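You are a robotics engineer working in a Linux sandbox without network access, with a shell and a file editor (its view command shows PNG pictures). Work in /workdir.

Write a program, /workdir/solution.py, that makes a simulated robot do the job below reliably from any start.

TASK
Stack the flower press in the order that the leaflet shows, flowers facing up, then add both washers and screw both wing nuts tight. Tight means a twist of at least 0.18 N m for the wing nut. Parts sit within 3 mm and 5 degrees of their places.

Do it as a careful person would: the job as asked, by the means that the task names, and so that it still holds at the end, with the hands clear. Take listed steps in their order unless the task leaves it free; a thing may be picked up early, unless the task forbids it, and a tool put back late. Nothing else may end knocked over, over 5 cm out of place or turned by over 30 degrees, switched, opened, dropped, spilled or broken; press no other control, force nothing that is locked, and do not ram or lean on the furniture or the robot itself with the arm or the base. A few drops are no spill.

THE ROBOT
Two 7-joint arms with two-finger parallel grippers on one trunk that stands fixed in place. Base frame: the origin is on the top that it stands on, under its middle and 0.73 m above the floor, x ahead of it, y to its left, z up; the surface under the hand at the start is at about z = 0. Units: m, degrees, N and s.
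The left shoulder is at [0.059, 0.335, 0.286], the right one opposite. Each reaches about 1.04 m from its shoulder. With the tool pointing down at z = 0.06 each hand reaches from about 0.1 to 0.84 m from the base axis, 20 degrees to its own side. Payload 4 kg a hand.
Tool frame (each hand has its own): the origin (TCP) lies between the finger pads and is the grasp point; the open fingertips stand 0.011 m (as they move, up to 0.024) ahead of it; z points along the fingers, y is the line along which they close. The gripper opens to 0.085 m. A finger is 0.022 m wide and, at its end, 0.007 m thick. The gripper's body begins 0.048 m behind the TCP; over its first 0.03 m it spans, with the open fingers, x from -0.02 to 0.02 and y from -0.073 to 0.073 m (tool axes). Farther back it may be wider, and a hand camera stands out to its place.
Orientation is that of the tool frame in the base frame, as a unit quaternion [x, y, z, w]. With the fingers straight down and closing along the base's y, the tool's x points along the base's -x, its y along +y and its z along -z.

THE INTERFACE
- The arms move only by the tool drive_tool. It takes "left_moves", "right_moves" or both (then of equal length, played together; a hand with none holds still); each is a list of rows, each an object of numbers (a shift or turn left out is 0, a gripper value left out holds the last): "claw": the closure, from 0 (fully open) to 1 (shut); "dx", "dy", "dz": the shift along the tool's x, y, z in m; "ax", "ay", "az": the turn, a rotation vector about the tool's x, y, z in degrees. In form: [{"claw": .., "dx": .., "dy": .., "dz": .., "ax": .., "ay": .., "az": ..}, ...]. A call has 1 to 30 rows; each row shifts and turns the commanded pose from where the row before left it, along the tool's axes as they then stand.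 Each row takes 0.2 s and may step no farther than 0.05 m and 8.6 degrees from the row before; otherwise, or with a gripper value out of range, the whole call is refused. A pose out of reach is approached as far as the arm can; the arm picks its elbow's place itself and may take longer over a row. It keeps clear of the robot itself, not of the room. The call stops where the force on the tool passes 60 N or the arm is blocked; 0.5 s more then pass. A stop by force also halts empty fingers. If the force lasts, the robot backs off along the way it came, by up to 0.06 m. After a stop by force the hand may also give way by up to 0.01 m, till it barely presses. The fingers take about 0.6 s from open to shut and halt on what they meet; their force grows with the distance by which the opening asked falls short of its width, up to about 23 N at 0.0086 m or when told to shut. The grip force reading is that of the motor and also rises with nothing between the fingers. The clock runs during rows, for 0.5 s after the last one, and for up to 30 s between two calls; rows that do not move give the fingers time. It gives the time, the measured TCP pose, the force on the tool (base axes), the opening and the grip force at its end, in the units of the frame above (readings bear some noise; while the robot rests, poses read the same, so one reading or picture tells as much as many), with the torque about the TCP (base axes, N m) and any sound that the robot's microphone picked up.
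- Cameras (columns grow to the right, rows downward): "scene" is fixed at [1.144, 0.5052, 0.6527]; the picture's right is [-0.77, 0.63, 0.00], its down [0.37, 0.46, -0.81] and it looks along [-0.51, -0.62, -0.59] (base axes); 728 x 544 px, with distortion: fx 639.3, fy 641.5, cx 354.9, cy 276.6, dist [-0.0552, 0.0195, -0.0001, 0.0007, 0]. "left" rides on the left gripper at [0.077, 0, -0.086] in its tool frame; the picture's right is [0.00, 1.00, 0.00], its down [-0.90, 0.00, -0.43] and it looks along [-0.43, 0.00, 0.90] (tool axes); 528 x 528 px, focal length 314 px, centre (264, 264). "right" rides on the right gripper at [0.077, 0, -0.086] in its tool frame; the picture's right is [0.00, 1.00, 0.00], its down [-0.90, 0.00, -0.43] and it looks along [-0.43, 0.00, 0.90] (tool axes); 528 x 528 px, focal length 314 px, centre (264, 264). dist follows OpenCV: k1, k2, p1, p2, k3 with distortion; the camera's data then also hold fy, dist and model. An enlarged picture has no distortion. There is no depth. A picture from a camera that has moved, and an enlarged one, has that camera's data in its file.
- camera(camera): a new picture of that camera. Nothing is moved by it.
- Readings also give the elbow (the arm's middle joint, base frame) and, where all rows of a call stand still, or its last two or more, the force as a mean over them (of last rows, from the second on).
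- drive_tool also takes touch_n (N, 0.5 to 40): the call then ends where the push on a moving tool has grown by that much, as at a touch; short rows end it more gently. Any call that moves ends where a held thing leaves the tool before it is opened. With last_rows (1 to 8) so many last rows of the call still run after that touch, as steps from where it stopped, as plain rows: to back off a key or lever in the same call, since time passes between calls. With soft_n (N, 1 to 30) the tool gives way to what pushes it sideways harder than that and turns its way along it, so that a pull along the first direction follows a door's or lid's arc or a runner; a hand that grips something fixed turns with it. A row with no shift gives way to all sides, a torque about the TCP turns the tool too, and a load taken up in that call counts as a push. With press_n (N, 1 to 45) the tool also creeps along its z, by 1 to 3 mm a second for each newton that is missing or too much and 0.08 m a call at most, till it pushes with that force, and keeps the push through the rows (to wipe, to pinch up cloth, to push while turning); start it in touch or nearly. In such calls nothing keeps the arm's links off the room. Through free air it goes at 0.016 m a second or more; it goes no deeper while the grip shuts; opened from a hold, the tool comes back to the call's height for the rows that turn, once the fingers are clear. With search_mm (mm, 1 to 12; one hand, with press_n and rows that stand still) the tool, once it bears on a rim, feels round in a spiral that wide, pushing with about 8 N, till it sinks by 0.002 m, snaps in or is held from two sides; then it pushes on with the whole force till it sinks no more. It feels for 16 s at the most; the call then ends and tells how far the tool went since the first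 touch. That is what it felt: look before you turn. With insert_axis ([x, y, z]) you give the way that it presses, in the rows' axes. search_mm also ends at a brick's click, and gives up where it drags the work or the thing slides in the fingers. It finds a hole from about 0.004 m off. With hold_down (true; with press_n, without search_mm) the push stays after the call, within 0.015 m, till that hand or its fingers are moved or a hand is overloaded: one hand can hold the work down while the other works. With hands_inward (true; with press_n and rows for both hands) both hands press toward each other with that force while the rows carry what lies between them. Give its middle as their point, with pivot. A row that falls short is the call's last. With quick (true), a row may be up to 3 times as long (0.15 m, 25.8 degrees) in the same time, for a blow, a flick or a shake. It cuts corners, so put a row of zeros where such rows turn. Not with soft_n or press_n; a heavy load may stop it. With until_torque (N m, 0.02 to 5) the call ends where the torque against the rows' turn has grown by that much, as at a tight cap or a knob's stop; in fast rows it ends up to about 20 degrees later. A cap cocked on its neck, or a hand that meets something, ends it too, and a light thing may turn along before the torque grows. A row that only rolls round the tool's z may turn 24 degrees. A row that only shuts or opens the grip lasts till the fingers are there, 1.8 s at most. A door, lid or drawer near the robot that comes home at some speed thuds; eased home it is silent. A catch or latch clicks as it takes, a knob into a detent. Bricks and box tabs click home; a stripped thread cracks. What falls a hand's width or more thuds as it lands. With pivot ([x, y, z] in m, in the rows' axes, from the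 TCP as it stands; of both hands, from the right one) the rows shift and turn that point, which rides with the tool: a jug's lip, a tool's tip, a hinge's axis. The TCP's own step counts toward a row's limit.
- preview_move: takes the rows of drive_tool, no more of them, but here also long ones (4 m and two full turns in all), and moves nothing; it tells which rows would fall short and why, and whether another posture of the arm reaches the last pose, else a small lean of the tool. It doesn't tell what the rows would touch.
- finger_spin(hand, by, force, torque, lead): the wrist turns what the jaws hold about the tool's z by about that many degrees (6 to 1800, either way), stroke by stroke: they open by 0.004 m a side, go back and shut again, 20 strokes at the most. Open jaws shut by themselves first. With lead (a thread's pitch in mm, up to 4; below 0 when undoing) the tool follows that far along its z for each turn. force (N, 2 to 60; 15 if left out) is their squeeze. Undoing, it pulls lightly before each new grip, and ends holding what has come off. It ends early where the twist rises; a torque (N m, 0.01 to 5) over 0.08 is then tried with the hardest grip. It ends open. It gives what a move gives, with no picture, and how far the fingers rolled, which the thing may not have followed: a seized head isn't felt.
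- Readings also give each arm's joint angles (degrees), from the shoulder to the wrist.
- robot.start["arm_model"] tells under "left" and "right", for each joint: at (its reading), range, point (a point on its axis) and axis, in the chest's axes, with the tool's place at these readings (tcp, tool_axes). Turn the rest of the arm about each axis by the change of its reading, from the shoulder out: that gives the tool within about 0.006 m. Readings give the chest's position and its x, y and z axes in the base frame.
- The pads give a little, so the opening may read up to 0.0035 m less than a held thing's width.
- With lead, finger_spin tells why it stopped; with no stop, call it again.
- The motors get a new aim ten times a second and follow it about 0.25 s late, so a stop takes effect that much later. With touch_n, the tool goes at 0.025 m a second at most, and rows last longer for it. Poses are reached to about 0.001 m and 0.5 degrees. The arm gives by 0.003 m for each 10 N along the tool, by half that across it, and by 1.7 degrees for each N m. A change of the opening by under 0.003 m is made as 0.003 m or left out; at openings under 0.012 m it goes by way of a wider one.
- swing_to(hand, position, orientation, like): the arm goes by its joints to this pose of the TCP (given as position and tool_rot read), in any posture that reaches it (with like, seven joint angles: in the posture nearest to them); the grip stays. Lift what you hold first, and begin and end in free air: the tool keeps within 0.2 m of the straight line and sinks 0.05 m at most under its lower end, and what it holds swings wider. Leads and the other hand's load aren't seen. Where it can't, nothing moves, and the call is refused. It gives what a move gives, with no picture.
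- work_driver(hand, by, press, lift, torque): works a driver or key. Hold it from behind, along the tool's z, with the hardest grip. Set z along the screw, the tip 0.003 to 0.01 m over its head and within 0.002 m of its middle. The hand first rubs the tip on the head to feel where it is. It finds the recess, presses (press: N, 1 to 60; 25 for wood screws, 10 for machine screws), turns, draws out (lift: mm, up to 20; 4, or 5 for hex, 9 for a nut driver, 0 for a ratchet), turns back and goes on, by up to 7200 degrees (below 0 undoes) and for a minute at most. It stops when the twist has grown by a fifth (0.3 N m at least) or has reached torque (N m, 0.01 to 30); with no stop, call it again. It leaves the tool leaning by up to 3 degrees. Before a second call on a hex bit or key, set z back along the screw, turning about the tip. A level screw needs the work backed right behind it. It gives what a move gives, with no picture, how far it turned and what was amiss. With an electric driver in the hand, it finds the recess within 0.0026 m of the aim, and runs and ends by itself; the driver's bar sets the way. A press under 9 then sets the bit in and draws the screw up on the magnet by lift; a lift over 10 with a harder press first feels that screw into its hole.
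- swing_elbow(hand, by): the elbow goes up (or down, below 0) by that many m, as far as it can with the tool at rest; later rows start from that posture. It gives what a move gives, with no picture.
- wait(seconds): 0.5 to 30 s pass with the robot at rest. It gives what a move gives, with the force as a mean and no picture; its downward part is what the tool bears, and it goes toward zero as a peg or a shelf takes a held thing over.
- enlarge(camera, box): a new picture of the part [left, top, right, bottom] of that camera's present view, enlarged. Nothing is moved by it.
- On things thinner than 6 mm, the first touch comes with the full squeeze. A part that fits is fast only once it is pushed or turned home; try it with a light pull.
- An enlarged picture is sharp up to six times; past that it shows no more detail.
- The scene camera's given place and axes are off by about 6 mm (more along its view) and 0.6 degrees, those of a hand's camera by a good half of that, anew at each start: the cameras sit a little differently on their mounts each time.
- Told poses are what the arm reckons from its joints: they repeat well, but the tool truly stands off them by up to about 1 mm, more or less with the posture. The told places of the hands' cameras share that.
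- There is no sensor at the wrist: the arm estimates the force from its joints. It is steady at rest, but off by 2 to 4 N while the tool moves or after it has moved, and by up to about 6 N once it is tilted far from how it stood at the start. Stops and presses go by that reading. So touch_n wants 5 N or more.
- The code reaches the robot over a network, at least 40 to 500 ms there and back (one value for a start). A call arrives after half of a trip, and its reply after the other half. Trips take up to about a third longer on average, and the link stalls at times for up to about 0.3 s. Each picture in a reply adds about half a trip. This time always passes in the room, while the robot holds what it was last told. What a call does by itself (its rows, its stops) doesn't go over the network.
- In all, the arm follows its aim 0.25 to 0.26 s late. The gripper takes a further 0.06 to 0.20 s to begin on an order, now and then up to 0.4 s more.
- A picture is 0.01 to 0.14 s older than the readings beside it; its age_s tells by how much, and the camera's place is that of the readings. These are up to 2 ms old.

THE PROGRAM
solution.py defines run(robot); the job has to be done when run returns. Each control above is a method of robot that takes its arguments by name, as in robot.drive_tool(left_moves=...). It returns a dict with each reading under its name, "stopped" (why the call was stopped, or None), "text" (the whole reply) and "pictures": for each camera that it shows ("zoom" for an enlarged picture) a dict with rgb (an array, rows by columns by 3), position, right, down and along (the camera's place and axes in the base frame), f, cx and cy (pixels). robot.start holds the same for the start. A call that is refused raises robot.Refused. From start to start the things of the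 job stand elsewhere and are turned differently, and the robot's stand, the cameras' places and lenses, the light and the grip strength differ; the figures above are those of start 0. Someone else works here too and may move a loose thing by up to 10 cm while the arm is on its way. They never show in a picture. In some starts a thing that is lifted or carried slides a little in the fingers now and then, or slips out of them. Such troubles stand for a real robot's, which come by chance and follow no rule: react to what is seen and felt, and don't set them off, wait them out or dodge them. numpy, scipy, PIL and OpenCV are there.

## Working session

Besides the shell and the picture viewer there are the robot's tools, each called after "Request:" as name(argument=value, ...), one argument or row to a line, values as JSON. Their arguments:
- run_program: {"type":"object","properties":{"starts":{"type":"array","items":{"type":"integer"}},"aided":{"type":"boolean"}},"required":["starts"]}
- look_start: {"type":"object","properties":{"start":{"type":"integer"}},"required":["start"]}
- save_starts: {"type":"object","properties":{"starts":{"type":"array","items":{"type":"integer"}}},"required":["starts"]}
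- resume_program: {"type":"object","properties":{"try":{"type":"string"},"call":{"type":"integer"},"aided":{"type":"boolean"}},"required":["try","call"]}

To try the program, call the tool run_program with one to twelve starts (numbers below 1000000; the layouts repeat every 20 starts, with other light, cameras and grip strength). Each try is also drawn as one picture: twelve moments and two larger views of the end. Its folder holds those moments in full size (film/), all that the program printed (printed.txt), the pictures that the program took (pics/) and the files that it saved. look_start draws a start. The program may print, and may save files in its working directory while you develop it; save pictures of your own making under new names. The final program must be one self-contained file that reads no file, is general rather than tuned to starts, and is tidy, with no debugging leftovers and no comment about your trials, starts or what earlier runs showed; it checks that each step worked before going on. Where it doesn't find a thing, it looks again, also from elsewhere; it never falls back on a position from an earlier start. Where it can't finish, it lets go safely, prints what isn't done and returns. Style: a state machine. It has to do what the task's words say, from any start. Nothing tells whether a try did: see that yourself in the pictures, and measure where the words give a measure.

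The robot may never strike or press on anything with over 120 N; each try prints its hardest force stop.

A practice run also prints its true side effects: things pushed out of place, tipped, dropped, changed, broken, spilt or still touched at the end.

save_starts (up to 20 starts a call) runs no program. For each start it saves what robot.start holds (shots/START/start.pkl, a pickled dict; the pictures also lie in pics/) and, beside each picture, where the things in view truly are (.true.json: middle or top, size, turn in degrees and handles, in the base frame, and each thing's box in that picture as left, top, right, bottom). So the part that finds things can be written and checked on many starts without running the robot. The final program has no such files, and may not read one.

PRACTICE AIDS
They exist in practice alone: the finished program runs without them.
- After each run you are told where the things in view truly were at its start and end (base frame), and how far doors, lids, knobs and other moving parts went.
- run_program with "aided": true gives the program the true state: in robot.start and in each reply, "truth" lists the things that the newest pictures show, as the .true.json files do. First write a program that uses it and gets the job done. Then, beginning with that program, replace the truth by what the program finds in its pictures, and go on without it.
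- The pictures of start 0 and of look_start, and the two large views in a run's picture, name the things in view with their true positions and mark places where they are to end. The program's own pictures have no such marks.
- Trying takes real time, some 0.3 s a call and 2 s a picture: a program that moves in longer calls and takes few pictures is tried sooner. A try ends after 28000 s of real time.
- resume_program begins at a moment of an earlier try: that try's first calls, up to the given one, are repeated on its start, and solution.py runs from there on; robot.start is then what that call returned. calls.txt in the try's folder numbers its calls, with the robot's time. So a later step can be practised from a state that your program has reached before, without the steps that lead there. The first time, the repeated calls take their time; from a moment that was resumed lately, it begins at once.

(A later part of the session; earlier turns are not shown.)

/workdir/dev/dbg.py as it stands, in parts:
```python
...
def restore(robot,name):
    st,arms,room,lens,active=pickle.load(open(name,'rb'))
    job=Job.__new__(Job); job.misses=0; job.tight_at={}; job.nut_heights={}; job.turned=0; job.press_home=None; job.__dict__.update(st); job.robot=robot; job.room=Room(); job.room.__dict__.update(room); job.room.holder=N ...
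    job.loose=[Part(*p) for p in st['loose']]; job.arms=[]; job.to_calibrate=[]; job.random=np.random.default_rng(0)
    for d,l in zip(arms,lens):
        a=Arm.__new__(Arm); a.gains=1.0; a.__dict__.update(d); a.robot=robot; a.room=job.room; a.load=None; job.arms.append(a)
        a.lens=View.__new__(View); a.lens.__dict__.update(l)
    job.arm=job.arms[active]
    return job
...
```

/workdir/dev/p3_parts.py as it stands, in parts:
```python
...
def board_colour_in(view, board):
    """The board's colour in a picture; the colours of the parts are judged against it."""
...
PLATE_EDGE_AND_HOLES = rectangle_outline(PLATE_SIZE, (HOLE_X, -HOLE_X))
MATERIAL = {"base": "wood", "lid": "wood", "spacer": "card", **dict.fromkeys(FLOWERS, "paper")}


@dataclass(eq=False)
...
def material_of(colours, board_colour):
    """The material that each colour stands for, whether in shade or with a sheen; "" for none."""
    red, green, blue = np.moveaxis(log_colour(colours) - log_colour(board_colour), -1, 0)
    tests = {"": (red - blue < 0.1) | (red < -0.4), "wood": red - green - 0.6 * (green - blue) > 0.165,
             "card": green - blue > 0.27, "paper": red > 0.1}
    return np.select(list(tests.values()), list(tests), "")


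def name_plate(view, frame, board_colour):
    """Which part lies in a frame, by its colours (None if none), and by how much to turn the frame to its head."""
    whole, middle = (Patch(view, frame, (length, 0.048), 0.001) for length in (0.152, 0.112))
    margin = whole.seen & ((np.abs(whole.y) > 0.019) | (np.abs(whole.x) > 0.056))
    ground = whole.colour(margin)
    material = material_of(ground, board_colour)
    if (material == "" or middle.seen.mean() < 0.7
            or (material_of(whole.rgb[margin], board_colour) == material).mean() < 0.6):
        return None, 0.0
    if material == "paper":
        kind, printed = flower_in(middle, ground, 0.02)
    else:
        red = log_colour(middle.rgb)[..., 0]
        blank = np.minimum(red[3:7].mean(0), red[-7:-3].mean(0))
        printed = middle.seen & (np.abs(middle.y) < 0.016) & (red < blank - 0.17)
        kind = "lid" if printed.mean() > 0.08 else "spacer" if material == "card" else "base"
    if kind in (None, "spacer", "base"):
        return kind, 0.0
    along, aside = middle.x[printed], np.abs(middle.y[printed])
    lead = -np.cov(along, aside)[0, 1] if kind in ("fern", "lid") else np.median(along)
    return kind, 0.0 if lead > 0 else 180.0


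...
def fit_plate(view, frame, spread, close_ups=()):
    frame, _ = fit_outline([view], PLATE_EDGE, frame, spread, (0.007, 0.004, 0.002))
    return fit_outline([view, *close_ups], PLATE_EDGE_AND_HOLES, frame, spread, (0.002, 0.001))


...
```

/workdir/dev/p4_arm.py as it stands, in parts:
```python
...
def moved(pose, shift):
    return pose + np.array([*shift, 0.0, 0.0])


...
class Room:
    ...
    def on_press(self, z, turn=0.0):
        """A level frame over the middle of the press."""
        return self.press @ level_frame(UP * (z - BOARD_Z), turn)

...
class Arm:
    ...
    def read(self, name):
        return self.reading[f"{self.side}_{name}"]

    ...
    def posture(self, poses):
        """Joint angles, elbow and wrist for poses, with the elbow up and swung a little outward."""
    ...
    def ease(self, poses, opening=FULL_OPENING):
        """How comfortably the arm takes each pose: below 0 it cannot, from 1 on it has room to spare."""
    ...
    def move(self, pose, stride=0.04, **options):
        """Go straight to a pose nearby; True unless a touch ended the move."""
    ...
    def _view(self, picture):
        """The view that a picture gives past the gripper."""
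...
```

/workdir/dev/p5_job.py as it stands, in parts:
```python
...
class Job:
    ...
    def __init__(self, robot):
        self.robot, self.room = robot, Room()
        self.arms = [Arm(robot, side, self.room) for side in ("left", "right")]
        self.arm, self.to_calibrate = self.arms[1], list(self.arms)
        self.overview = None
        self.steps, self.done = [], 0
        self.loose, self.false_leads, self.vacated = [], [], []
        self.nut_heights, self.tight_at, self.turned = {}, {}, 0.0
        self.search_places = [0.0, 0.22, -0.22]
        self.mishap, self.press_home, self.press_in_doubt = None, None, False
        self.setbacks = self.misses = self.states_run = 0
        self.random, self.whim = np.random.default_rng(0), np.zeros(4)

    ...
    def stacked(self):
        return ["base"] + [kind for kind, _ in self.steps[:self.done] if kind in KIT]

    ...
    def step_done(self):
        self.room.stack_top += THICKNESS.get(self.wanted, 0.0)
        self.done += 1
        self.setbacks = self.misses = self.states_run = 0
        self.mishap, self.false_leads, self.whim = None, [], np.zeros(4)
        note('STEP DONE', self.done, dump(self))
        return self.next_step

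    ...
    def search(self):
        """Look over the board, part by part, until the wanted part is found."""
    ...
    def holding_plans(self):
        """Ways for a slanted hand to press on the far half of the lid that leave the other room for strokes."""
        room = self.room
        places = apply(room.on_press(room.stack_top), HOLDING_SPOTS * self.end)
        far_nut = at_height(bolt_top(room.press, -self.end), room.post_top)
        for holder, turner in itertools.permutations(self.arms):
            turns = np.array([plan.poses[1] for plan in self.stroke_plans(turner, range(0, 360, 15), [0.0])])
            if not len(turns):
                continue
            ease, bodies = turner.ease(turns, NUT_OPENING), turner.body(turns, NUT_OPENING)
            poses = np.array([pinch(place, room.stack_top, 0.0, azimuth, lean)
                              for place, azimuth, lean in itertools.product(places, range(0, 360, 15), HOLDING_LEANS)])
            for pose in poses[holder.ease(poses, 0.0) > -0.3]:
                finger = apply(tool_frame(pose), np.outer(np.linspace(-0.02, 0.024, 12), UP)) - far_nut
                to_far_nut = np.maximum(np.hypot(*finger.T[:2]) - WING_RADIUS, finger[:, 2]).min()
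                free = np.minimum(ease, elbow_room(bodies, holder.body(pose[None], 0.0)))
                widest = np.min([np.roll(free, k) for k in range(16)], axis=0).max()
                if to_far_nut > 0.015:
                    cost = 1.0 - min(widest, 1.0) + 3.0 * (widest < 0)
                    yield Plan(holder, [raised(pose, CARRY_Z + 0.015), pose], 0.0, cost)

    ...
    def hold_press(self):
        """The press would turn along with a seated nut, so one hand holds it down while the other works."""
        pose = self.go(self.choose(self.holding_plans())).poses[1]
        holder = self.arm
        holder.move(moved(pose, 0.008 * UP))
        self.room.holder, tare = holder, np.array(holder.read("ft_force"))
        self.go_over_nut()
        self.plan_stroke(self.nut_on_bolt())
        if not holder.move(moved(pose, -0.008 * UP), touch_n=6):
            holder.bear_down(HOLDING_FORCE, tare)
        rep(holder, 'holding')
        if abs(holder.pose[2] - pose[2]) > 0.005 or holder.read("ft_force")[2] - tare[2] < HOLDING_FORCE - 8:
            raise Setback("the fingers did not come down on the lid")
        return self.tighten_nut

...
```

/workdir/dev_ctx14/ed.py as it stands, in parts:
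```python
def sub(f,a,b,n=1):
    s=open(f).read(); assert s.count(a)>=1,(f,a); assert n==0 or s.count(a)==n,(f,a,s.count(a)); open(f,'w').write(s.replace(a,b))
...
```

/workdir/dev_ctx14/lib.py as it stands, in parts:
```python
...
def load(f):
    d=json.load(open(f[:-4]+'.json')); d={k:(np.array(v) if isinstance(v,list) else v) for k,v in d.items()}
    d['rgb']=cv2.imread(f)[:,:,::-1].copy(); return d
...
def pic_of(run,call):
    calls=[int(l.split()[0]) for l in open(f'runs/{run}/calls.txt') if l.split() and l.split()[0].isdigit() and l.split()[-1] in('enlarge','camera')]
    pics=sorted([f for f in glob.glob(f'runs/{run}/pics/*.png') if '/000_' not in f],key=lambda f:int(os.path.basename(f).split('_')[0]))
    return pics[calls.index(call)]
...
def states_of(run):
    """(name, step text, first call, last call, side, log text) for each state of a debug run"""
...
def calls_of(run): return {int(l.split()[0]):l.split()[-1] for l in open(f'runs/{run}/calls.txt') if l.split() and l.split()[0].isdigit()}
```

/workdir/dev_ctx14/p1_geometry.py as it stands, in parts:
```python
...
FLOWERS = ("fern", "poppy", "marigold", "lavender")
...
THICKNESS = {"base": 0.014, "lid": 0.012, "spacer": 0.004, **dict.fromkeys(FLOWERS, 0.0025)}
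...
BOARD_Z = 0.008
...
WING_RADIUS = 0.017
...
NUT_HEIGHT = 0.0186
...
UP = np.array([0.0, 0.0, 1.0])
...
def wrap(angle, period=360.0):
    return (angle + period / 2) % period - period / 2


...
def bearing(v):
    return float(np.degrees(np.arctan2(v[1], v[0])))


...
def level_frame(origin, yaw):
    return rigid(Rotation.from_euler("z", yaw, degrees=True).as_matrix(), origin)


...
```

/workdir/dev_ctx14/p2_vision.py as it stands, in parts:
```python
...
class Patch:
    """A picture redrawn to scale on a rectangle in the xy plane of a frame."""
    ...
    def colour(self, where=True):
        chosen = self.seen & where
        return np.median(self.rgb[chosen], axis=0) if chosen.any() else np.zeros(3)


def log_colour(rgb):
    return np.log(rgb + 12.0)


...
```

View /workdir/v/a1.png

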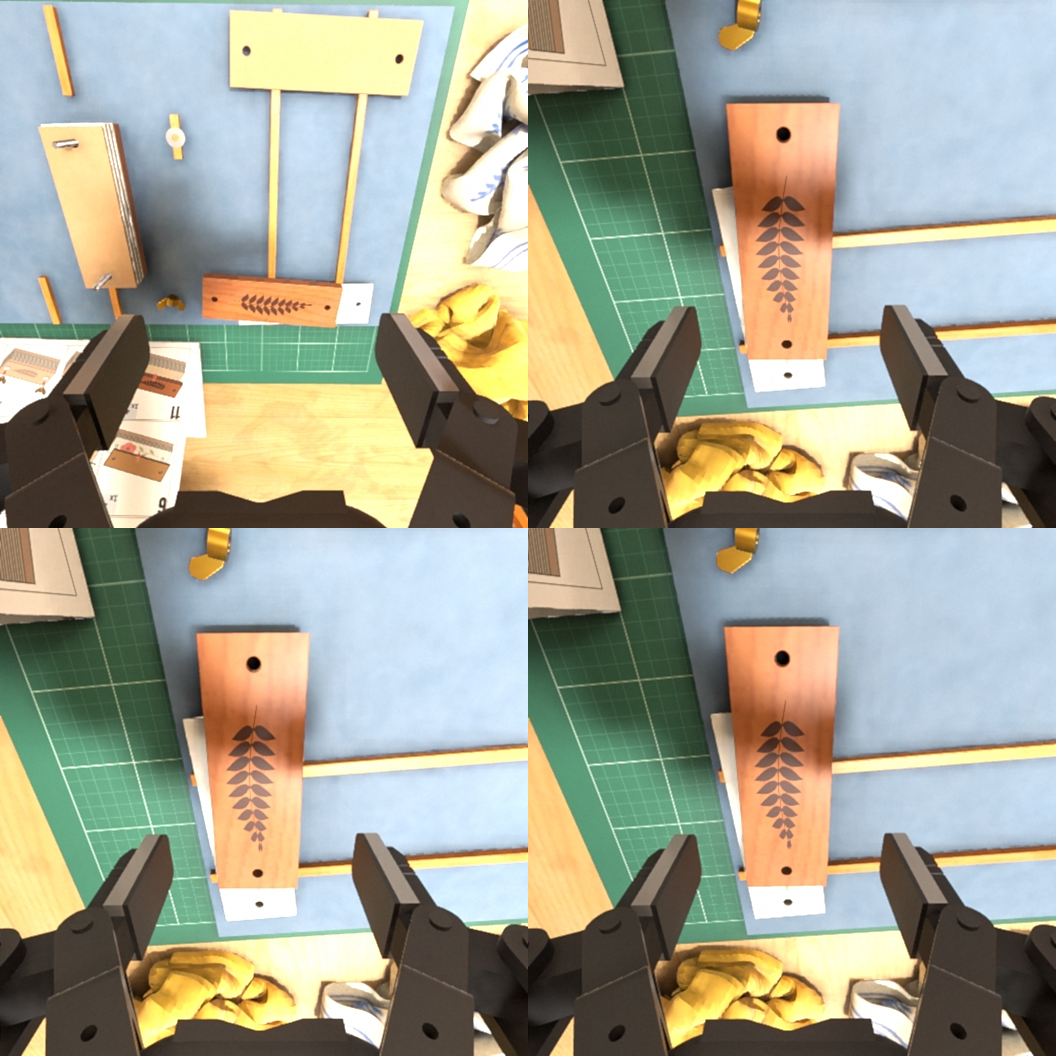

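```bash
cd /workdir && cat > /tmp/a.py <<'E'
exec(open('dev/lib.py').read())
run='051_start1058'
job=restore(None,f'runs/{run}/job220.pkl')
def dbgname(view,frame,bc):
    whole, middle = (Patch(view, frame, (length, 0.048), 0.001) for length in (0.152, 0.112))
    margin = whole.seen & ((np.abs(whole.y) > 0.019) | (np.abs(whole.x) > 0.056))
    ground = whole.colour(margin)
    red = log_colour(middle.rgb)[..., 0]
    blank = np.minimum(red[3:7].mean(0), red[-7:-3].mean(0))
    printed = middle.seen & (np.abs(middle.y) < 0.016) & (red < blank - 0.17)
    print('   ',ground,bc,material_of(ground,bc),Counter(material_of(whole.rgb[margin],bc).tolist()),'seen',middle.seen.mean(),'printed',printed.mean())
arm=job.arms[1]
for n,c,y,op in ((228,(0.557,-0.264,0.0285),-49,0.07),(232,(0.557,-0.264,0.0285),-49,.07),(242,(0.557,-0.264,0.0285),-49,.07),(393,(0.257,0.144,0.027),-45,.07),(397,(0.257,0.144,0.027),-45,.07),(422,(0.509,-0.062,0.0635),47,.07),(426,(0.509,-0.062,0.0635),47,.07),(429,(0.509,-0.062,0.0635),47,.085),(433,(0.509,-0.062,0.0635),47,.07)):
    f=pic_of(run,n); arm=job.arms['right' in f]
    arm.reading[f'{arm.side}_gripper_width']=op
    v=arm._view(load(f))
    fr,s=fit_plate(v,level_frame(np.array(c),y),(0.01, 0.01, 0.015, 0.08, 0.1, 0.05))
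    print(n,f,s,fr[:3,3],name_plate(v,fr,board_colour_in(v,job.room.board)))
    dbgname(v,fr,board_colour_in(v,job.room.board))
E
python3 /tmp/a.py; sed -n 260,285p dev/p3_parts.py; sed -n 1,130p dev/p2_vision.py
```

```text
228 runs/051_start1058/pics/264_right.png 0.9652777777777778 [ 0.557  -0.2632  0.029 ] ('lid', 0.0)
    [246.2734 188.3985 130.7245] [187.4353 217.632  240.6945] card Counter({'card': 1857, 'wood': 1123, '': 64, 'paper': 46}) seen 1.0 printed 0.16633556077298176
232 runs/051_start1058/pics/268_right.png 0.9027777777777778 [ 0.5571 -0.2636  0.0291] ('lid', 0.0)
    [246.3051 199.7429 138.9176] [198.1146 229.5865 253.9678] card Counter({'card': 2143, 'wood': 823, '': 63, 'paper': 61}) seen 1.0 printed 0.15965324182770455
242 runs/051_start1058/pics/279_right.png 0.9791666666666666 [ 0.5572 -0.2634  0.029 ] (None, 0.0)
    [246.2175 181.6826 125.9995] [181.2357 210.428  232.7003] wood Counter({'wood': 1706, 'card': 1284, '': 64, 'paper': 36}) seen 1.0 printed 0.17085064114141232
393 runs/051_start1058/pics/444_right.png 0.9444444444444444 [0.2571 0.1447 0.0261] (None, 0.0)
    [245.7009 184.4113 137.7614] [169.8589 199.1268 221.3749] wood Counter({'wood': 1729, 'card': 980, 'paper': 307, '': 74}) seen 1.0 printed 0.15893082896875566
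397 runs/051_start1058/pics/449_right.png 0.9722222222222222 [0.2568 0.1447 0.0264] (None, 0.0)
    [245.6972 189.1053 140.5588] [175.1273 204.9577 227.7421] wood Counter({'wood': 1506, 'card': 1201, 'paper': 307, '': 76}) seen 1.0 printed 0.15947263861296732
422 runs/051_start1058/pics/474_right.png 0.8819444444444444 [ 0.5086 -0.0622  0.0631] (None, 0.0)
    [246.1893 171.9903 108.647 ] [173.2177 203.0381 225.9123] wood Counter({'wood': 1800, 'card': 1164, 'paper': 105, '': 21}) seen 1.0 printed 0.1797001986635362
426 runs/051_start1058/pics/479_right.png 0.8958333333333334 [ 0.5089 -0.0623  0.063 ] (None, 0.0)
    [246.2685 176.5944 112.0973] [176.9343 206.7137 230.0439] card Counter({'card': 1514, 'wood': 1450, 'paper': 101, '': 25}) seen 1.0 printed 0.18078381795195955
429 runs/051_start1058/pics/482_right.png 0.9444444444444444 [ 0.5094 -0.0615  0.062 ] (None, 0.0)
    [246.4133 189.3138 121.3902] [185.9534 216.6936 240.2677] card Counter({'wood': 1130, 'card': 1067, 'paper': 844, '': 49}) seen 1.0 printed 0.18168683402564564
433 runs/051_start1058/pics/486_right.png 0.9305555555555556 [ 0.5091 -0.0621  0.0628] (None, 0.0)
    [246.2718 176.1509 111.6674] [176.45   206.403  229.4229] card Counter({'wood': 1497, 'card': 1457, 'paper': 112, '': 24}) seen 1.0 printed 0.1797001986635362
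    for pair in itertools.combinations(plates, 2):
        common, middle = pair[0].overlap(pair[1], 0.002)
        if common > 0:
            there = material_of(Patch(view, level_frame(middle, 0.0), (0.012, 0.012), 0.001).colour(), board_colour)
            lower, upper = sorted(pair, key=lambda p: (common > 0.1 and MATERIAL[p.kind] == there, p.centre[2]))
            lower.under = upper.kind
    return plates


# ---------------------------------------------------------------- bolts and washers

def bolt_outline(toward_eye):
    """A bolt's flat top, the far side of its chamfer and the upper end of its shank."""
    level = unit(at_height(toward_eye, 0.0))
    rim, outward = ring(BOLT_RADIUS, 90, -BOLT_CHAMFER)
    far = outward @ level < 0
    sideways = np.repeat([np.cross(UP, level), np.cross(level, UP)], 16, axis=0)
    flanks = BOLT_RADIUS * sideways - np.outer(BOLT_CHAMFER + np.tile(np.linspace(0, 0.005, 16), 2), UP)
    parts = [ring_outline(BOLT_FLAT_RADIUS), (rim[far], outward[far], np.cross(UP, outward[far])),
             (flanks, sideways, [UP] * len(flanks))]
    return tuple(np.vstack(part) for part in zip(*parts))


def find_bolt(view, guess, radius, scales=(1.0,)):
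    """The middle of a bolt's top near a guess, or None. It may look larger or smaller by the scales."""
    guess = at_height(guess, BOLT_TOP_Z)
# ---------------------------------------------------------------- vision

def balanced(rgb, gains):
    """Colours with a cast taken out; a channel that was burnt out is made as bright as the brightest."""
    burnt, rgb = np.clip((rgb - 235) / 18, 0, 1), rgb * np.float32(gains)
    return rgb + burnt * (rgb.max(-1, keepdims=True) - rgb)


class View:
    """A picture with the camera that took it. `mount` corrects the camera's told place, `gains` its colours."""

    def __init__(self, picture, mount=None, gains=1.0):
        axes = np.column_stack([picture["right"], picture["down"], picture["along"]])
        self.told = rigid(Rotation.from_matrix(axes).as_matrix(), picture["position"])
        self.mount = np.eye(4) if mount is None else mount
        self.focal = np.array([picture["f"], picture.get("fy", picture["f"])], float)
        self.centre = np.array([picture["cx"], picture["cy"]], float)
        self.dist = picture.get("dist")
        self.rgb = balanced(cv2.GaussianBlur(np.asarray(picture["rgb"], np.float32), (0, 0), 0.7), gains)
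        self.size = np.array(self.rgb.shape[1::-1])
        self.clear = np.ones(self.rgb.shape[:2], np.float32)
        self.tool = None

    @property
    def frame(self):
        return self.told @ self.mount

    def project(self, points):
        local = apply(invert(self.frame), points)
        flat = local[..., :2] / np.maximum(local[..., 2:], 1e-3)
        if self.dist is not None:
            r2 = np.minimum((flat ** 2).sum(-1, keepdims=True), 1.0)
            flat = flat * (1 + self.dist[0] * r2 + self.dist[1] * r2 ** 2)
        return flat * self.focal + self.centre

    def pixels_per_metre(self, point):
        return self.focal[0] / max(apply(invert(self.frame), point)[2], 0.02)

    def at_level(self, point, z):
        """The place at another height that lies on the same line of sight as a point."""
        eye = self.frame[:3, 3]
        return eye + (point - eye) * (eye[2] - z) / (eye[2] - point[2])

    def settle(self, frame, z, tolerance):
        """One picture tells little of distance: a fitted frame that is near an expected height is put at it."""
        return rigid(frame[:3, :3], self.at_level(frame[:3, 3], z)) if abs(frame[2, 3] - z) < tolerance else frame

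    def without(self, *bodies):
        """The same picture, but searches leave out what lies behind the convex bodies with these corners."""
        view = copy.copy(self)
        view.clear = self.clear.copy()
        for corners in bodies:
            outline = np.clip(self.project(corners), -2e4, 2e4).astype(np.int32)
            cv2.fillConvexPoly(view.clear, cv2.convexHull(outline), 0.0)
        return view

    def sample(self, pixels):
        """Colours at a 2-D array of pixel places, and whether each place is in clear view."""
        places = np.clip(pixels - 0.5, -1e4, 1e4).astype(np.float32)
        colours = cv2.remap(self.rgb, places, None, cv2.INTER_LINEAR, borderMode=cv2.BORDER_REPLICATE)
        return colours, cv2.remap(self.clear, places, None, cv2.INTER_LINEAR) > 0.99

    def sees(self, points):
        return self.sample(self.project(np.atleast_2d(points))[None])[1][0]


class Patch:
    """A picture redrawn to scale on a rectangle in the xy plane of a frame."""

    def __init__(self, view, frame, size, pitch):
        self.frame, self.pitch = frame, pitch
        counts = [int(round(s / pitch / 2)) for s in size]
        self.x, self.y = np.meshgrid(*[np.arange(-n, n + 1) * pitch for n in counts])
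        self.points = apply(frame, np.stack([self.x, self.y, 0 * self.x], -1))
        self.rgb, self.seen = view.sample(view.project(self.points))

    def colour(self, where=True):
        chosen = self.seen & where
        return np.median(self.rgb[chosen], axis=0) if chosen.any() else np.zeros(3)


def log_colour(rgb):
    return np.log(rgb + 12.0)


def shifted(image, dx, dy):
    """The image as seen from a place dx, dy pixels farther on."""
    return cv2.warpAffine(image, np.float32([[1, 0, -dx], [0, 1, -dy]]), image.shape[1::-1])


def best_peaks(score, floor, spacing, most):
    """Rows and columns of the highest separate peaks of a score map."""
    score = score.copy()
    for _ in range(most):
        row, column = np.unravel_index(np.argmax(score), score.shape)
        if score[row, column] < floor:
            return
        yield row, column
        cv2.circle(score, (int(column), int(row)), int(spacing), -1e9, -1)


def find_rectangle(patch, feature, size, contrast):
    """The rectangle of this size inside which the feature stands out most: (score, centre, yaw)."""
    rows, columns = patch.seen.shape
    side = int(np.hypot(rows, columns)) + 2
    length, width = size[0] / patch.pitch, size[1] / patch.pitch
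    layers = np.dstack([feature(patch.rgb), patch.seen]).astype(np.float32)
    best = np.full((rows, columns), -1.0, np.float32)
    best_angle = np.zeros((rows, columns))
    for angle in np.arange(0.0, 180.0, 2.0):
        turn = cv2.getRotationMatrix2D(((columns - 1) / 2, (rows - 1) / 2), angle, 1.0)
        turn[:, 2] += (side - columns) / 2, (side - rows) / 2
        turned = cv2.warpAffine(layers, turn, (side, side))
        sides = []
        for dx, dy, span, offset in ((0, 1, (int(length), 1), width / 2), (1, 0, (1, int(width)), length / 2)):
            ahead, behind = shifted(turned, 2 * dx, 2 * dy), shifted(turned, -2 * dx, -2 * dy)
            rise = (ahead[..., 0] - behind[..., 0]) * (ahead[..., 1] * behind[..., 1] > 0.99)
            rise = cv2.blur(np.clip(rise / contrast, -1, 1), span)
            sides += [shifted(rise, -offset * dx, -offset * dy), -shifted(rise, offset * dx, offset * dy)]
        score = 0.3 * (sides[0] + sides[1]) + 0.2 * (sides[2] + sides[3])
        score = cv2.warpAffine(score, turn, (columns, rows), flags=cv2.INTER_LINEAR | cv2.WARP_INVERSE_MAP)
        best_angle[score > best] = angle
        best = np.maximum(best, score)
    peak = np.unravel_index(best.argmax(), best.shape)
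    return float(best[peak]), patch.points[peak], bearing(patch.frame[:3, 0]) + best_angle[peak]


def edge_directions(patch):
    """Cosine and sine of twice each edge's direction, highest on the crest of clear edges."""
    light = log_colour(patch.rgb)
```

```bash
cd /workdir && cat > /tmp/b.py <<'E'
exec(open('dev/lib.py').read())
# naming statistics of the stack top over the runs of batches 050 and 051
def stats(view,frame,bc):
    whole = Patch(view, frame, (0.152, 0.048), 0.001)
    margin = whole.seen & ((np.abs(whole.y) > 0.019) | (np.abs(whole.x) > 0.056))
    ground = whole.colour(margin)
    r,g,b=log_colour(ground)-log_colour(bc)
    m=material_of(whole.rgb[margin],bc)
    return 'g %s bc %s wood %.2f  w/c/p %.2f %.2f %.2f'%(ground.round(),bc.round(),r-g-0.6*(g-b),(m=='wood').mean(),(m=='card').mean(),(m=='paper').mean())
for d in sorted(glob.glob('runs/05[01]_*')):
    run=d.split('/')[1]
    pk=sorted(glob.glob(d+'/job*.pkl'),key=lambda f:int(re.search(r'job(\d+)',f).group(1)))
    job=restore(None,pk[0]); C=calls_of(run)
    for name,head,n0,n1,side,txt in states_of(run):
        if name=='take_plate': break
        if name=='locate_press':
            n=[n for n in range(n0,n1+1) if C[n]=='camera'][0]
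            f=pic_of(run,n); arm=job.arms['right' in f]; arm.reading[f'{arm.side}_gripper_width']=0.085
            v=arm._view(load(f))
            fr,s=fit_plate(v,job.room.on_press(BOARD_Z+THICKNESS['base']),(0.01, 0.01, 0.015, 0.08, 0.1, 0.05))
            bc=board_colour_in(v,job.room.board)
            print(run,n,arm.side,round(s,2),name_plate(v,fr,bc)[0],stats(v,fr,bc))
E
python3 /tmp/b.py
```

```text
050_start1001 9 left 0.92 base g [197. 126.  82.] bc [120. 142. 157.] wood 0.29  w/c/p 0.94 0.00 0.04
050_start1010 9 right 0.9 base g [190. 118.  79.] bc [111. 128. 144.] wood 0.30  w/c/p 0.96 0.00 0.03
050_start1012 9 left 0.9 base g [130.  77.  45.] bc [76. 89. 99.] wood 0.29  w/c/p 0.93 0.00 0.07
050_start1014 9 left 0.9 base g [152.  91.  57.] bc [ 88. 102. 113.] wood 0.29  w/c/p 0.92 0.00 0.08
050_start1019 9 left 0.9 base g [134.  80.  50.] bc [ 78.  91. 102.] wood 0.30  w/c/p 0.93 0.00 0.07
050_start1020 9 right 0.88 base g [164. 102.  66.] bc [ 99. 115. 128.] wood 0.28  w/c/p 0.94 0.00 0.06
050_start1022 9 left 0.79 base g [168. 103.  65.] bc [103. 121. 137.] wood 0.29  w/c/p 0.96 0.00 0.04
050_start1033 9 left 0.86 base g [193. 125.  83.] bc [119. 142. 157.] wood 0.28  w/c/p 0.95 0.00 0.05
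051_start1043 9 right 0.92 base g [155.  96.  61.] bc [ 91. 107. 119.] wood 0.28  w/c/p 0.94 0.00 0.06
051_start1044 9 left 0.87 base g [197. 122.  76.] bc [124. 145. 163.] wood 0.28  w/c/p 0.92 0.00 0.07
051_start1045 9 right 0.89 base g [142.  86.  55.] bc [ 84.  98. 107.] wood 0.29  w/c/p 0.94 0.00 0.05
051_start1046 9 left 0.8 base g [168. 103.  66.] bc [100. 117. 130.] wood 0.30  w/c/p 0.93 0.00 0.07
051_start1047 9 right 0.88 base g [158.  98.  64.] bc [ 98. 114. 127.] wood 0.31  w/c/p 0.92 0.00 0.07
051_start1048 9 right 0.9 base g [183. 117.  74.] bc [118. 139. 154.] wood 0.25  w/c/p 0.91 0.00 0.08
051_start1049 9 left 0.8 base g [130.  79.  48.] bc [ 77.  90. 100.] wood 0.29  w/c/p 0.91 0.00 0.09
051_start1051 9 right 0.81 base g [162.  97.  60.] bc [ 86.  99. 110.] wood 0.29  w/c/p 0.93 0.00 0.07
051_start1055 9 right 0.9 base g [150.  91.  59.] bc [ 91. 105. 116.] wood 0.30  w/c/p 0.93 0.00 0.07
051_start1057 9 left 0.85 base g [142.  86.  56.] bc [ 79.  93. 103.] wood 0.31  w/c/p 0.95 0.00 0.05
051_start1058 9 left 0.88 base g [150.  97.  64.] bc [ 90. 107. 120.] wood 0.28  w/c/p 0.96 0.00 0.04
```

```bash
cd /workdir && cat > /tmp/c.py <<'E'
exec(open('dev/lib.py').read())
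run='051_start1057'
job=restore(None,f'runs/{run}/job338.pkl')
room=job.room
print(job.steps[job.done], room.press[:3,3], bearing(room.press[:3,0]))
room.press=level_frame(np.array([0.456,0.024,BOARD_Z]),bearing(room.press[:3,0])+wrap(106.634-bearing(room.press[:3,0]),180))
room.post_radius, room.post_top = WING_RADIUS, job.seat + NUT_HEIGHT
print(job.bolt)
plans=list(job.holding_plans())
plans.sort(key=lambda p:p.cost-min(p.arm.ease(p.poses,0.0).min(),0.7))
for p in plans[:25]:
    print(p.arm.side,p.poses[1],'cost %.2f'%p.cost,'ease',p.arm.ease(p.poses,0.0),p.arm.posture(p.poses[0])[0].round())
L,R=job.arms
pose=np.array([0.434,-0.018,0.131,195.,-50.])
print(L.posture(pose))
E
python3 /tmp/c.py; grep -n -A4 "hold_press" runs/051_start1057/printed.txt | cut -c1-200 | head -60
```

```text
('nut', 1) [0.4608 0.0256 0.008 ] 114.27828579897384
[0.4371 0.0872 0.074 ]
left [  0.4346  -0.0173   0.0863 195.     -50.    ] cost 0.85 ease [1.4597 1.1336] [ 56.  43. -22. 110.  79.  67.  33.]
right [  0.4431  -0.0285   0.0863 240.     -50.    ] cost 0.31 ease [0.0742 0.0426] [   1.   35.  -26.  138. -150.   33.   10.]
left [  0.4315  -0.0126   0.0838 180.     -60.    ] cost 0.99 ease [0.7106 0.7399] [ 58.  45. -21. 125. 101.  72.  17.]
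right [  0.4438  -0.0273   0.0873 240.     -45.    ] cost 0.62 ease [0.247  0.1908] [   2.   32.  -28.  134. -150.   23.    6.]
left [  0.4333  -0.0177   0.0851 195.     -55.    ] cost 0.65 ease [1.0532 0.1511] [ 59.  45. -21. 110.  82.  72.  28.]
right [  0.4938  -0.0131   0.0873 330.     -45.    ] cost 0.55 ease [ 0.1021 -0.121 ] [ 12.  63. -17.  53. -20.  94. -50.]
right [  0.4925  -0.0123   0.0882 330.     -40.    ] cost 0.87 ease [0.3132 0.1061] [ 13.  60. -17.  57. -17.  89. -51.]
left [  0.4439  -0.0082   0.0838 195.     -60.    ] cost 0.84 ease [ 0.6595 -0.2691] [ 59.  48. -20. 112.  86.  76.  23.]
right [  0.4364  -0.0218   0.0863 210.     -50.    ] cost 0.95 ease [-0.1379 -0.1724] [ 29.  35. -27. 142. 146.  51.  21.]
right [  0.4446  -0.0259   0.0882 240.     -40.    ] cost 0.93 ease [-0.2404  0.1487] [   4.   30.  -30.  130. -147.   13.    1.]
left [ 0.4439 -0.0082  0.0838 15.     60.    ] cost 0.91 ease [ 0.2148 -0.2691] [  59.   48.  -20.  112.   86.   76. -157.]
left [  0.4359  -0.017    0.0873 195.     -45.    ] cost 4.05 ease [1.5032 1.4608] [ 52.  41. -23. 109.  75.  63.  39.]
left [  0.445   -0.0079   0.0851 195.     -55.    ] cost 4.05 ease [1.3775 0.68  ] [ 57.  45. -21. 111.  83.  71.  28.]
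left [  0.4327  -0.0126   0.0851 180.     -55.    ] cost 4.21 ease [0.7613 0.7615] [ 55.  42. -23. 124.  99.  66.  23.]
left [  0.4481  -0.012    0.0863 210.     -50.    ] cost 4.23 ease [1.678  0.7991] [ 56.  47. -21.  97.  68.  75.  36.]
left [  0.4602  -0.0097   0.0851 195.     -55.    ] cost 4.24 ease [1.444  0.8074] [ 55.  46. -21. 110.  84.  70.  29.]
left [  0.4374  -0.0166   0.0882 195.     -40.    ] cost 4.26 ease [1.564  1.5044] [ 49.  39. -24. 108.  71.  59.  45.]
left [  0.4463  -0.0076   0.0863 195.     -50.    ] cost 4.27 ease [1.4092 1.3865] [ 54.  43. -22. 111.  80.  66.  33.]
left [  0.4376  -0.0211   0.0873 210.     -45.    ] cost 4.28 ease [1.9366 1.3451] [ 55.  45. -21.  96.  64.  72.  39.]
left [ 0.4481 -0.012   0.0863 30.     50.    ] cost 4.23 ease [0.8311 0.5864] [  56.   47.  -21.   97.   68.   75. -144.]
left [  0.4951   0.0046   0.0863  30.     -50.    ] cost 4.30 ease [0.6509 0.8194] [ 12.  66. -16.  49. -23.  98. -50.]
left [ 0.4346 -0.0173  0.0863 15.     50.    ] cost 4.07 ease [0.7026 0.3817] [  56.   43.  -22.  110.   79.   67. -147.]
left [  0.4432  -0.0028   0.0838 180.     -60.    ] cost 4.36 ease [0.6567 0.6863] [ 56.  45. -21. 126. 103.  71.  16.]
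left [  0.4339  -0.0126   0.0863 180.     -50.    ] cost 4.41 ease [0.8365 0.8114] [ 51.  39. -24. 122.  95.  60.  29.]
left [  0.4938   0.0101   0.0838  45.     -60.    ] cost 4.42 ease [1.076  1.2075] [  4.  65. -17.  62. -35.  89. -49.]
(array([ 55.7709,  42.8721, -22.2354, 109.7195,  78.7576,  67.3216,  33.0739]), array([0.2253, 0.09  , 0.5941]), array([ 0.205 , -0.0794,  0.3299]))
358:> hold_press ('nut', 1) t 693.4 n 420 cpu 66
359-     plan left [  0.434  -0.018   0.131 195.    -50.   ] -0.23
360-     q r [-53, 17, -15, 75, 5, 88, -12] [-0.8 -0.7 -0.1] [-0.2  0.2  0.1]
361-     q l [45, 49, -39, 108, 86, 79, 32] [ 1.1 -0.  -0.3] [ 0.3 -0.2  0.1]
362-Setback: no arm can get there.
--
380:> hold_press ('nut', 1) t 736.2 n 434 cpu 71
381-     plan left [  0.433  -0.017   0.131 195.    -50.   ] -0.212
382-     q l [46, 48, -38, 108, 85, 78, 32] [ 0.4 -0.3  0.1] [-0.1 -0.2 -0. ]
383-Setback: no arm can get there.
384-> recover ('nut', 1) t 741.8 n 436 cpu 73
--
401:> hold_press ('nut', 1) t 768.0 n 446 cpu 77
402-     plan left [  0.433  -0.017   0.131 195.    -50.   ] 0.336
403-     q l [46, 48, -37, 108, 84, 78, 32] [ 0.3 -0.4 -0.1] [-0.1 -0.1  0.1]
404-Setback: no arm can get there.
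405-> recover ('nut', 1) t 773.9 n 448 cpu 78
--
422:> hold_press ('nut', 1) t 798.7 n 458 cpu 88
423-     plan left [  0.434  -0.016   0.131 195.    -50.   ] -0.381
424-     q l [43, 50, -42, 108, 86, 82, 32] [ 0.4 -0.3 -1.1] [ 0.1 -0.2  0.1]
425-Setback: no arm can get there.
426-> recover ('nut', 1) t 808.5 n 460 cpu 89
--
443:> hold_press ('nut', 1) t 832.6 n 470 cpu 98
444-     plan left [  0.433  -0.016   0.131 195.    -50.   ] -0.019
445-     q l [41, 52, -46, 108, 88, 85, 31] [0.5 0.4 0.4] [ 0.1 -0.1  0.1]
446-Setback: no arm can get there.
447-> recover ('nut', 1) t 842.5 n 472 cpu 99
--
464:> hold_press ('nut', 1) t 872.6 n 482 cpu 108
465-     plan left [  0.433  -0.017   0.131 195.    -50.   ] 0.406
466-     q l [41, 51, -46, 108, 88, 84, 32] [-0.8  0.3 -0.5] [ 0.3  0.1 -0.1]
467-Setback: no arm can get there.
468-> recover ('nut', 1) t 878.2 n 484 cpu 109
--
486:> hold_press ('nut', 1) t 912.8 n 495 cpu 117
487-     plan left [  0.433  -0.016   0.131 195.    -50.   ] 0.267
488-     q r [-75, 24, -52, 74, 18, 91, 76] [-1.8 -0.6  0.3] [0.2 0.4 0.1]
489-     q l [41, 52, -47, 108, 88, 85, 32] [ 0.6 -0.5 -1.4] [-0.2  0.2  0. ]
490-Setback: no arm can get there.
--
508:> hold_press ('nut', 1) t 953.2 n 508 cpu 126
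509-     plan right [  0.443  -0.029   0.131 240.    -50.   ] -0.686
510-     q r [-24, 59, -69, 136, -30, -34, -96] [ 0.   0.3 -0.3] [-0.  -0.  -0.1]
511-     plan left [ 0.436  0.087  0.122 20.     0.   ] 0.356
512-     q l [10, 37, -36, 100, 27, 52, -77] [-0.8  0.4  0.9] [ 0.4 -0.1  0.2]
--
681:> hold_press ('nut', -1) t 1364.5 n 698 cpu 156
682-     plan left [  0.474   0.081   0.131  60.    -60.   ] 0.697
683-     q l [-17, 61, -34, 84, -26, 69, -53] [-0.4  0.7 -0.1] [-0.3 -0.   0.1]
684-     plan right [  0.489  -0.035   0.122 160.      0.   ] 0.602
685-     q r [4, 53, -59, 85, 47, 69, 90] [ 0.1 -0.9 -1.2] [0.3 0.1 0.2]
--
785:> hold_press ('nut', 1) t 1521.2 n 797 cpu 172
786-     plan right [  0.452  -0.027   0.131 240.    -50.   ] -0.449
787-     q l [-38, 16, 4, 76, -1, 88, -58] [-1.3  2.2  0.3] [0.2 0.1 0.1]
788-     q r [-25, 60, -70, 134, -34, -32, -92] [ 0.5 -0.9 -1.5] [ 0.1  0.1 -0.1]
789-     plan left [ 0.432  0.086  0.122 20.     0.   ] 0.419
```

```bash
cd /workdir && cat dev/ed.py && cat > /tmp/e.py <<'E'
exec(open('dev/ed.py').read())
sub(p3,'''    ground = whole.colour(margin)
    material = material_of(ground, board_colour)
    if (material == "" or middle.seen.mean() < 0.7
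            or (material_of(whole.rgb[margin], board_colour) == material).mean() < 0.6):
        return None, 0.0
''','''    if middle.seen.mean() < 0.7 or not margin.any():
        return None, 0.0
    ground = whole.colour(margin)
    material, materials = material_of(ground, board_colour), material_of(whole.rgb[margin], board_colour)
    if material in ("wood", "card") and ground[0] > GLARING_RED and (materials == "wood").mean() > 0.2:
        material = materials[materials == "card"] = "wood"
    if material == "" or (materials == material).mean() < 0.6:
        return None, 0.0
''')
sub(p3,'''    """Which part lies in a frame, by its colours (None if none), and by how much to turn the frame to its head."""
''','''    """Which part lies in a frame, by its colours (None if none), and by how much to turn the frame to its head.

    In glaring light, wood looks like card wherever its red is burnt out.
    """
''')
sub(p3,'''**dict.fromkeys(FLOWERS, "paper")}
''','''**dict.fromkeys(FLOWERS, "paper")}
GLARING_RED = 225
''')
sub(p5,'''                    cost = 1.0 - min(widest, 1.0) + 3.0 * (widest < 0)
''','''                    cost = 1.0 - min(widest, 1.0) + 2.0 * max(0.4 - widest, 0.0) + 3.0 * (widest < 0)
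                    cost += 1.5 * self.holds_tried.count((holder, pose[3]))
''')
sub(p5,'''        holder = self.arm
        holder.move(moved(pose, 0.008 * UP))
''','''        holder = self.arm
        self.holds_tried.append((holder, pose[3]))
        holder.move(moved(pose, 0.008 * UP))
''')
sub(p5,'''        self.loose, self.false_leads, self.vacated = [], [], []
''','''        self.loose, self.false_leads, self.vacated, self.holds_tried = [], [], [], []
''')
sub(p5,'''        self.mishap, self.false_leads, self.whim = None, [], np.zeros(4)
''','''        self.mishap, self.false_leads, self.holds_tried, self.whim = None, [], [], np.zeros(4)
''')
E
python3 /tmp/e.py && sed -i 's/job.misses=0; job.tight_at/job.misses=0; job.holds_tried=[]; job.tight_at/' dev/dbg.py && python3 /tmp/a.py | grep runs; nproc
```

```text
def sub(f,a,b,n=1):
    s=open(f).read(); assert s.count(a)>=1,(f,a); assert n==0 or s.count(a)==n,(f,a,s.count(a)); open(f,'w').write(s.replace(a,b))
p1,p2,p3,p4,p5=['dev/p1_geometry.py','dev/p2_vision.py','dev/p3_parts.py','dev/p4_arm.py','dev/p5_job.py']
228 runs/051_start1058/pics/264_right.png 0.9652777777777778 [ 0.557  -0.2632  0.029 ] ('lid', 0.0)
232 runs/051_start1058/pics/268_right.png 0.9027777777777778 [ 0.5571 -0.2636  0.0291] ('lid', 0.0)
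242 runs/051_start1058/pics/279_right.png 0.9791666666666666 [ 0.5572 -0.2634  0.029 ] ('lid', 0.0)
393 runs/051_start1058/pics/444_right.png 0.9444444444444444 [0.2571 0.1447 0.0261] ('lid', 0.0)
397 runs/051_start1058/pics/449_right.png 0.9722222222222222 [0.2568 0.1447 0.0264] ('lid', 0.0)
422 runs/051_start1058/pics/474_right.png 0.8819444444444444 [ 0.5086 -0.0622  0.0631] ('lid', 180.0)
426 runs/051_start1058/pics/479_right.png 0.8958333333333334 [ 0.5089 -0.0623  0.063 ] ('lid', 180.0)
429 runs/051_start1058/pics/482_right.png 0.9444444444444444 [ 0.5094 -0.0615  0.062 ] ('lid', 180.0)
433 runs/051_start1058/pics/486_right.png 0.9305555555555556 [ 0.5091 -0.0621  0.0628] ('lid', 180.0)
2
```

```bash
cd /workdir && cat > /tmp/e.py <<'E'
exec(open('dev/ed.py').read())
sub(p3,'''        material = materials[materials == "card"] = "wood"
''','''        material, materials = "wood", np.where(materials == "card", "wood", materials)
''')
E
python3 /tmp/e.py; cat > /tmp/b.py <<'E'
exec(open('dev/lib.py').read())
def stats(view,frame,bc):
    whole = Patch(view, frame, (0.152, 0.048), 0.001)
    margin = whole.seen & ((np.abs(whole.y) > 0.019) | (np.abs(whole.x) > 0.056))
    ground = whole.colour(margin)
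    m=material_of(whole.rgb[margin],bc)
    return ground[0],(m=='wood').mean(),(m=='card').mean(),(m=='paper').mean()
rows=[]
for d in sorted(glob.glob('runs/05[01]_*')):
    run=d.split('/')[1]; C=calls_of(run)
    for pk in sorted(glob.glob(d+'/job*.pkl'),key=lambda f:int(re.search(r'job(\d+)',f).group(1)))[:10]:
        job=restore(None,pk); n=int(re.search(r'job(\d+)',pk).group(1))
        if C[n]!='camera': print('?',run,n); continue
        f=pic_of(run,n); arm=job.arms['right' in f]
        v=arm._view(load(f))
        fr,s=fit_plate(v,job.room.on_press(job.room.stack_top),(0.003, 0.003, 0.005, 0.03, 0.05, 0.03))
        bc=board_colour_in(v,job.room.board); k=job.stacked[-1]; seen=name_plate(v,fr,bc)[0]
        st=stats(v,fr,bc); rows.append((MATERIAL[k],*st))
        if seen!=k or st[0]>225 or st[{'wood':1,'card':2,'paper':3}[MATERIAL[k]]]<0.8: print(run,n,arm.side,k,seen,np.round(st,2))
for m in ('wood','card','paper'):
    a=np.array([r[1:] for r in rows if r[0]==m]); print(m,len(a),a.min(0),a.max(0))
E
python3 /tmp/b.py
```

```text
050_start1001 67 left spacer spacer [227.53   0.     0.95   0.01]
050_start1001 93 right fern fern [245.88   0.     0.     0.98]
050_start1001 141 right poppy poppy [246.12   0.02   0.     0.96]
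050_start1001 186 right marigold marigold [227.42   0.     0.03   0.94]
050_start1001 241 right lavender lavender [253.14   0.     0.     0.96]
050_start1010 92 right fern fern [261.62   0.     0.01   0.96]
050_start1010 140 right poppy poppy [257.08   0.02   0.     0.95]
050_start1010 184 right marigold marigold [256.73   0.     0.03   0.95]
050_start1010 231 right lavender lavender [262.38   0.     0.     0.98]
050_start1010 269 right spacer spacer [225.45   0.     0.96   0.01]
050_start1012 93 right fern fern [255.09   0.     0.     0.98]
050_start1012 139 right poppy poppy [263.01   0.01   0.     0.99]
050_start1012 185 right marigold marigold [251.92   0.     0.02   0.97]
050_start1012 232 right lavender lavender [236.1    0.     0.     0.98]
050_start1014 89 right fern fern [227.79   0.     0.01   0.97]
050_start1019 89 right fern fern [226.6    0.     0.01   0.98]
050_start1019 135 right poppy poppy [232.21   0.02   0.     0.97]
050_start1019 226 right lavender lavender [227.43   0.     0.     0.99]
050_start1020 90 left fern fern [241.08   0.     0.     0.97]
050_start1020 185 right marigold marigold [237.45   0.     0.02   0.96]
050_start1020 229 right lavender lavender [231.7    0.     0.     0.98]
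050_start1022 65 right spacer spacer [236.4    0.     0.95   0.05]
050_start1022 91 left fern fern [253.64   0.     0.     0.97]
050_start1022 139 right poppy poppy [254.9    0.01   0.     0.99]
050_start1022 163 right spacer spacer [225.21   0.     0.95   0.05]
050_start1022 185 right marigold marigold [254.37   0.     0.02   0.98]
050_start1022 208 left spacer spacer [234.92   0.     0.96   0.02]
050_start1022 253 left lavender lavender [252.88   0.     0.     0.98]
050_start1022 277 right spacer spacer [234.1    0.     0.96   0.04]
050_start1033 92 right fern fern [245.57   0.     0.01   0.96]
050_start1033 139 right poppy poppy [241.72   0.02   0.     0.95]
050_start1033 187 right marigold marigold [246.3    0.     0.02   0.94]
050_start1033 236 right lavender lavender [253.25   0.     0.     0.97]
051_start1043 92 left fern fern [242.77   0.     0.01   0.97]
051_start1043 241 right lavender lavender [226.12   0.     0.     0.98]
051_start1044 88 right fern fern [244.6    0.     0.01   0.97]
051_start1044 142 right poppy poppy [240.04   0.02   0.     0.98]
051_start1044 186 right marigold marigold [258.14   0.     0.02   0.98]
051_start1044 235 right lavender lavender [257.26   0.     0.     0.97]
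051_start1046 97 right fern fern [252.33   0.     0.     0.98]
051_start1046 146 right poppy poppy [251.07   0.02   0.     0.97]
051_start1046 243 right lavender lavender [234.94   0.     0.     0.98]
051_start1047 92 right fern fern [167.08   0.     0.22   0.75]
051_start1047 140 right poppy poppy [218.05   0.02   0.24   0.71]
051_start1047 185 right marigold marigold [211.32   0.     0.26   0.71]
051_start1047 233 right lavender lavender [203.44   0.     0.29   0.69]
051_start1048 143 right poppy poppy [254.93   0.02   0.     0.97]
051_start1048 233 right lavender lavender [237.66   0.     0.     0.96]
051_start1049 144 right poppy poppy [253.67   0.01   0.     0.98]
051_start1049 188 right marigold marigold [237.53   0.     0.02   0.96]
051_start1049 237 right lavender lavender [247.39   0.     0.     0.99]
051_start1051 94 right fern fern [234.75   0.     0.01   0.97]
051_start1051 143 right poppy poppy [239.87   0.02   0.     0.97]
051_start1051 191 right marigold marigold [226.66   0.     0.03   0.95]
051_start1051 239 right lavender lavender [230.16   0.     0.     0.98]
051_start1055 89 left fern fern [226.46   0.     0.01   0.97]
051_start1055 230 right lavender lavender [225.1    0.     0.     0.99]
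051_start1057 92 right fern fern [244.54   0.     0.     0.98]
051_start1057 138 right poppy poppy [255.86   0.01   0.     0.99]
051_start1057 184 right marigold marigold [255.06   0.     0.02   0.98]
051_start1057 231 right lavender lavender [255.55   0.     0.     0.98]
051_start1058 123 right spacer spacer [246.25   0.     0.95   0.04]
051_start1058 148 left poppy poppy [231.43   0.02   0.13   0.79]
051_start1058 196 right marigold marigold [260.49   0.     0.04   0.95]
051_start1058 220 right spacer spacer [246.12   0.     0.95   0.03]
051_start1058 365 right lavender lavender [260.29   0.     0.05   0.94]
051_start1058 457 right lid lid [231.7    0.96   0.     0.03]
wood 19 [125.9924   0.9589   0.       0.0117] [231.6967   0.9667   0.0029   0.032 ]
card 95 [129.4298   0.       0.8977   0.0084] [246.246    0.0638   0.9641   0.0508]
paper 76 [167.0769   0.       0.       0.6861] [263.0104   0.0197   0.2877   0.9867]
```

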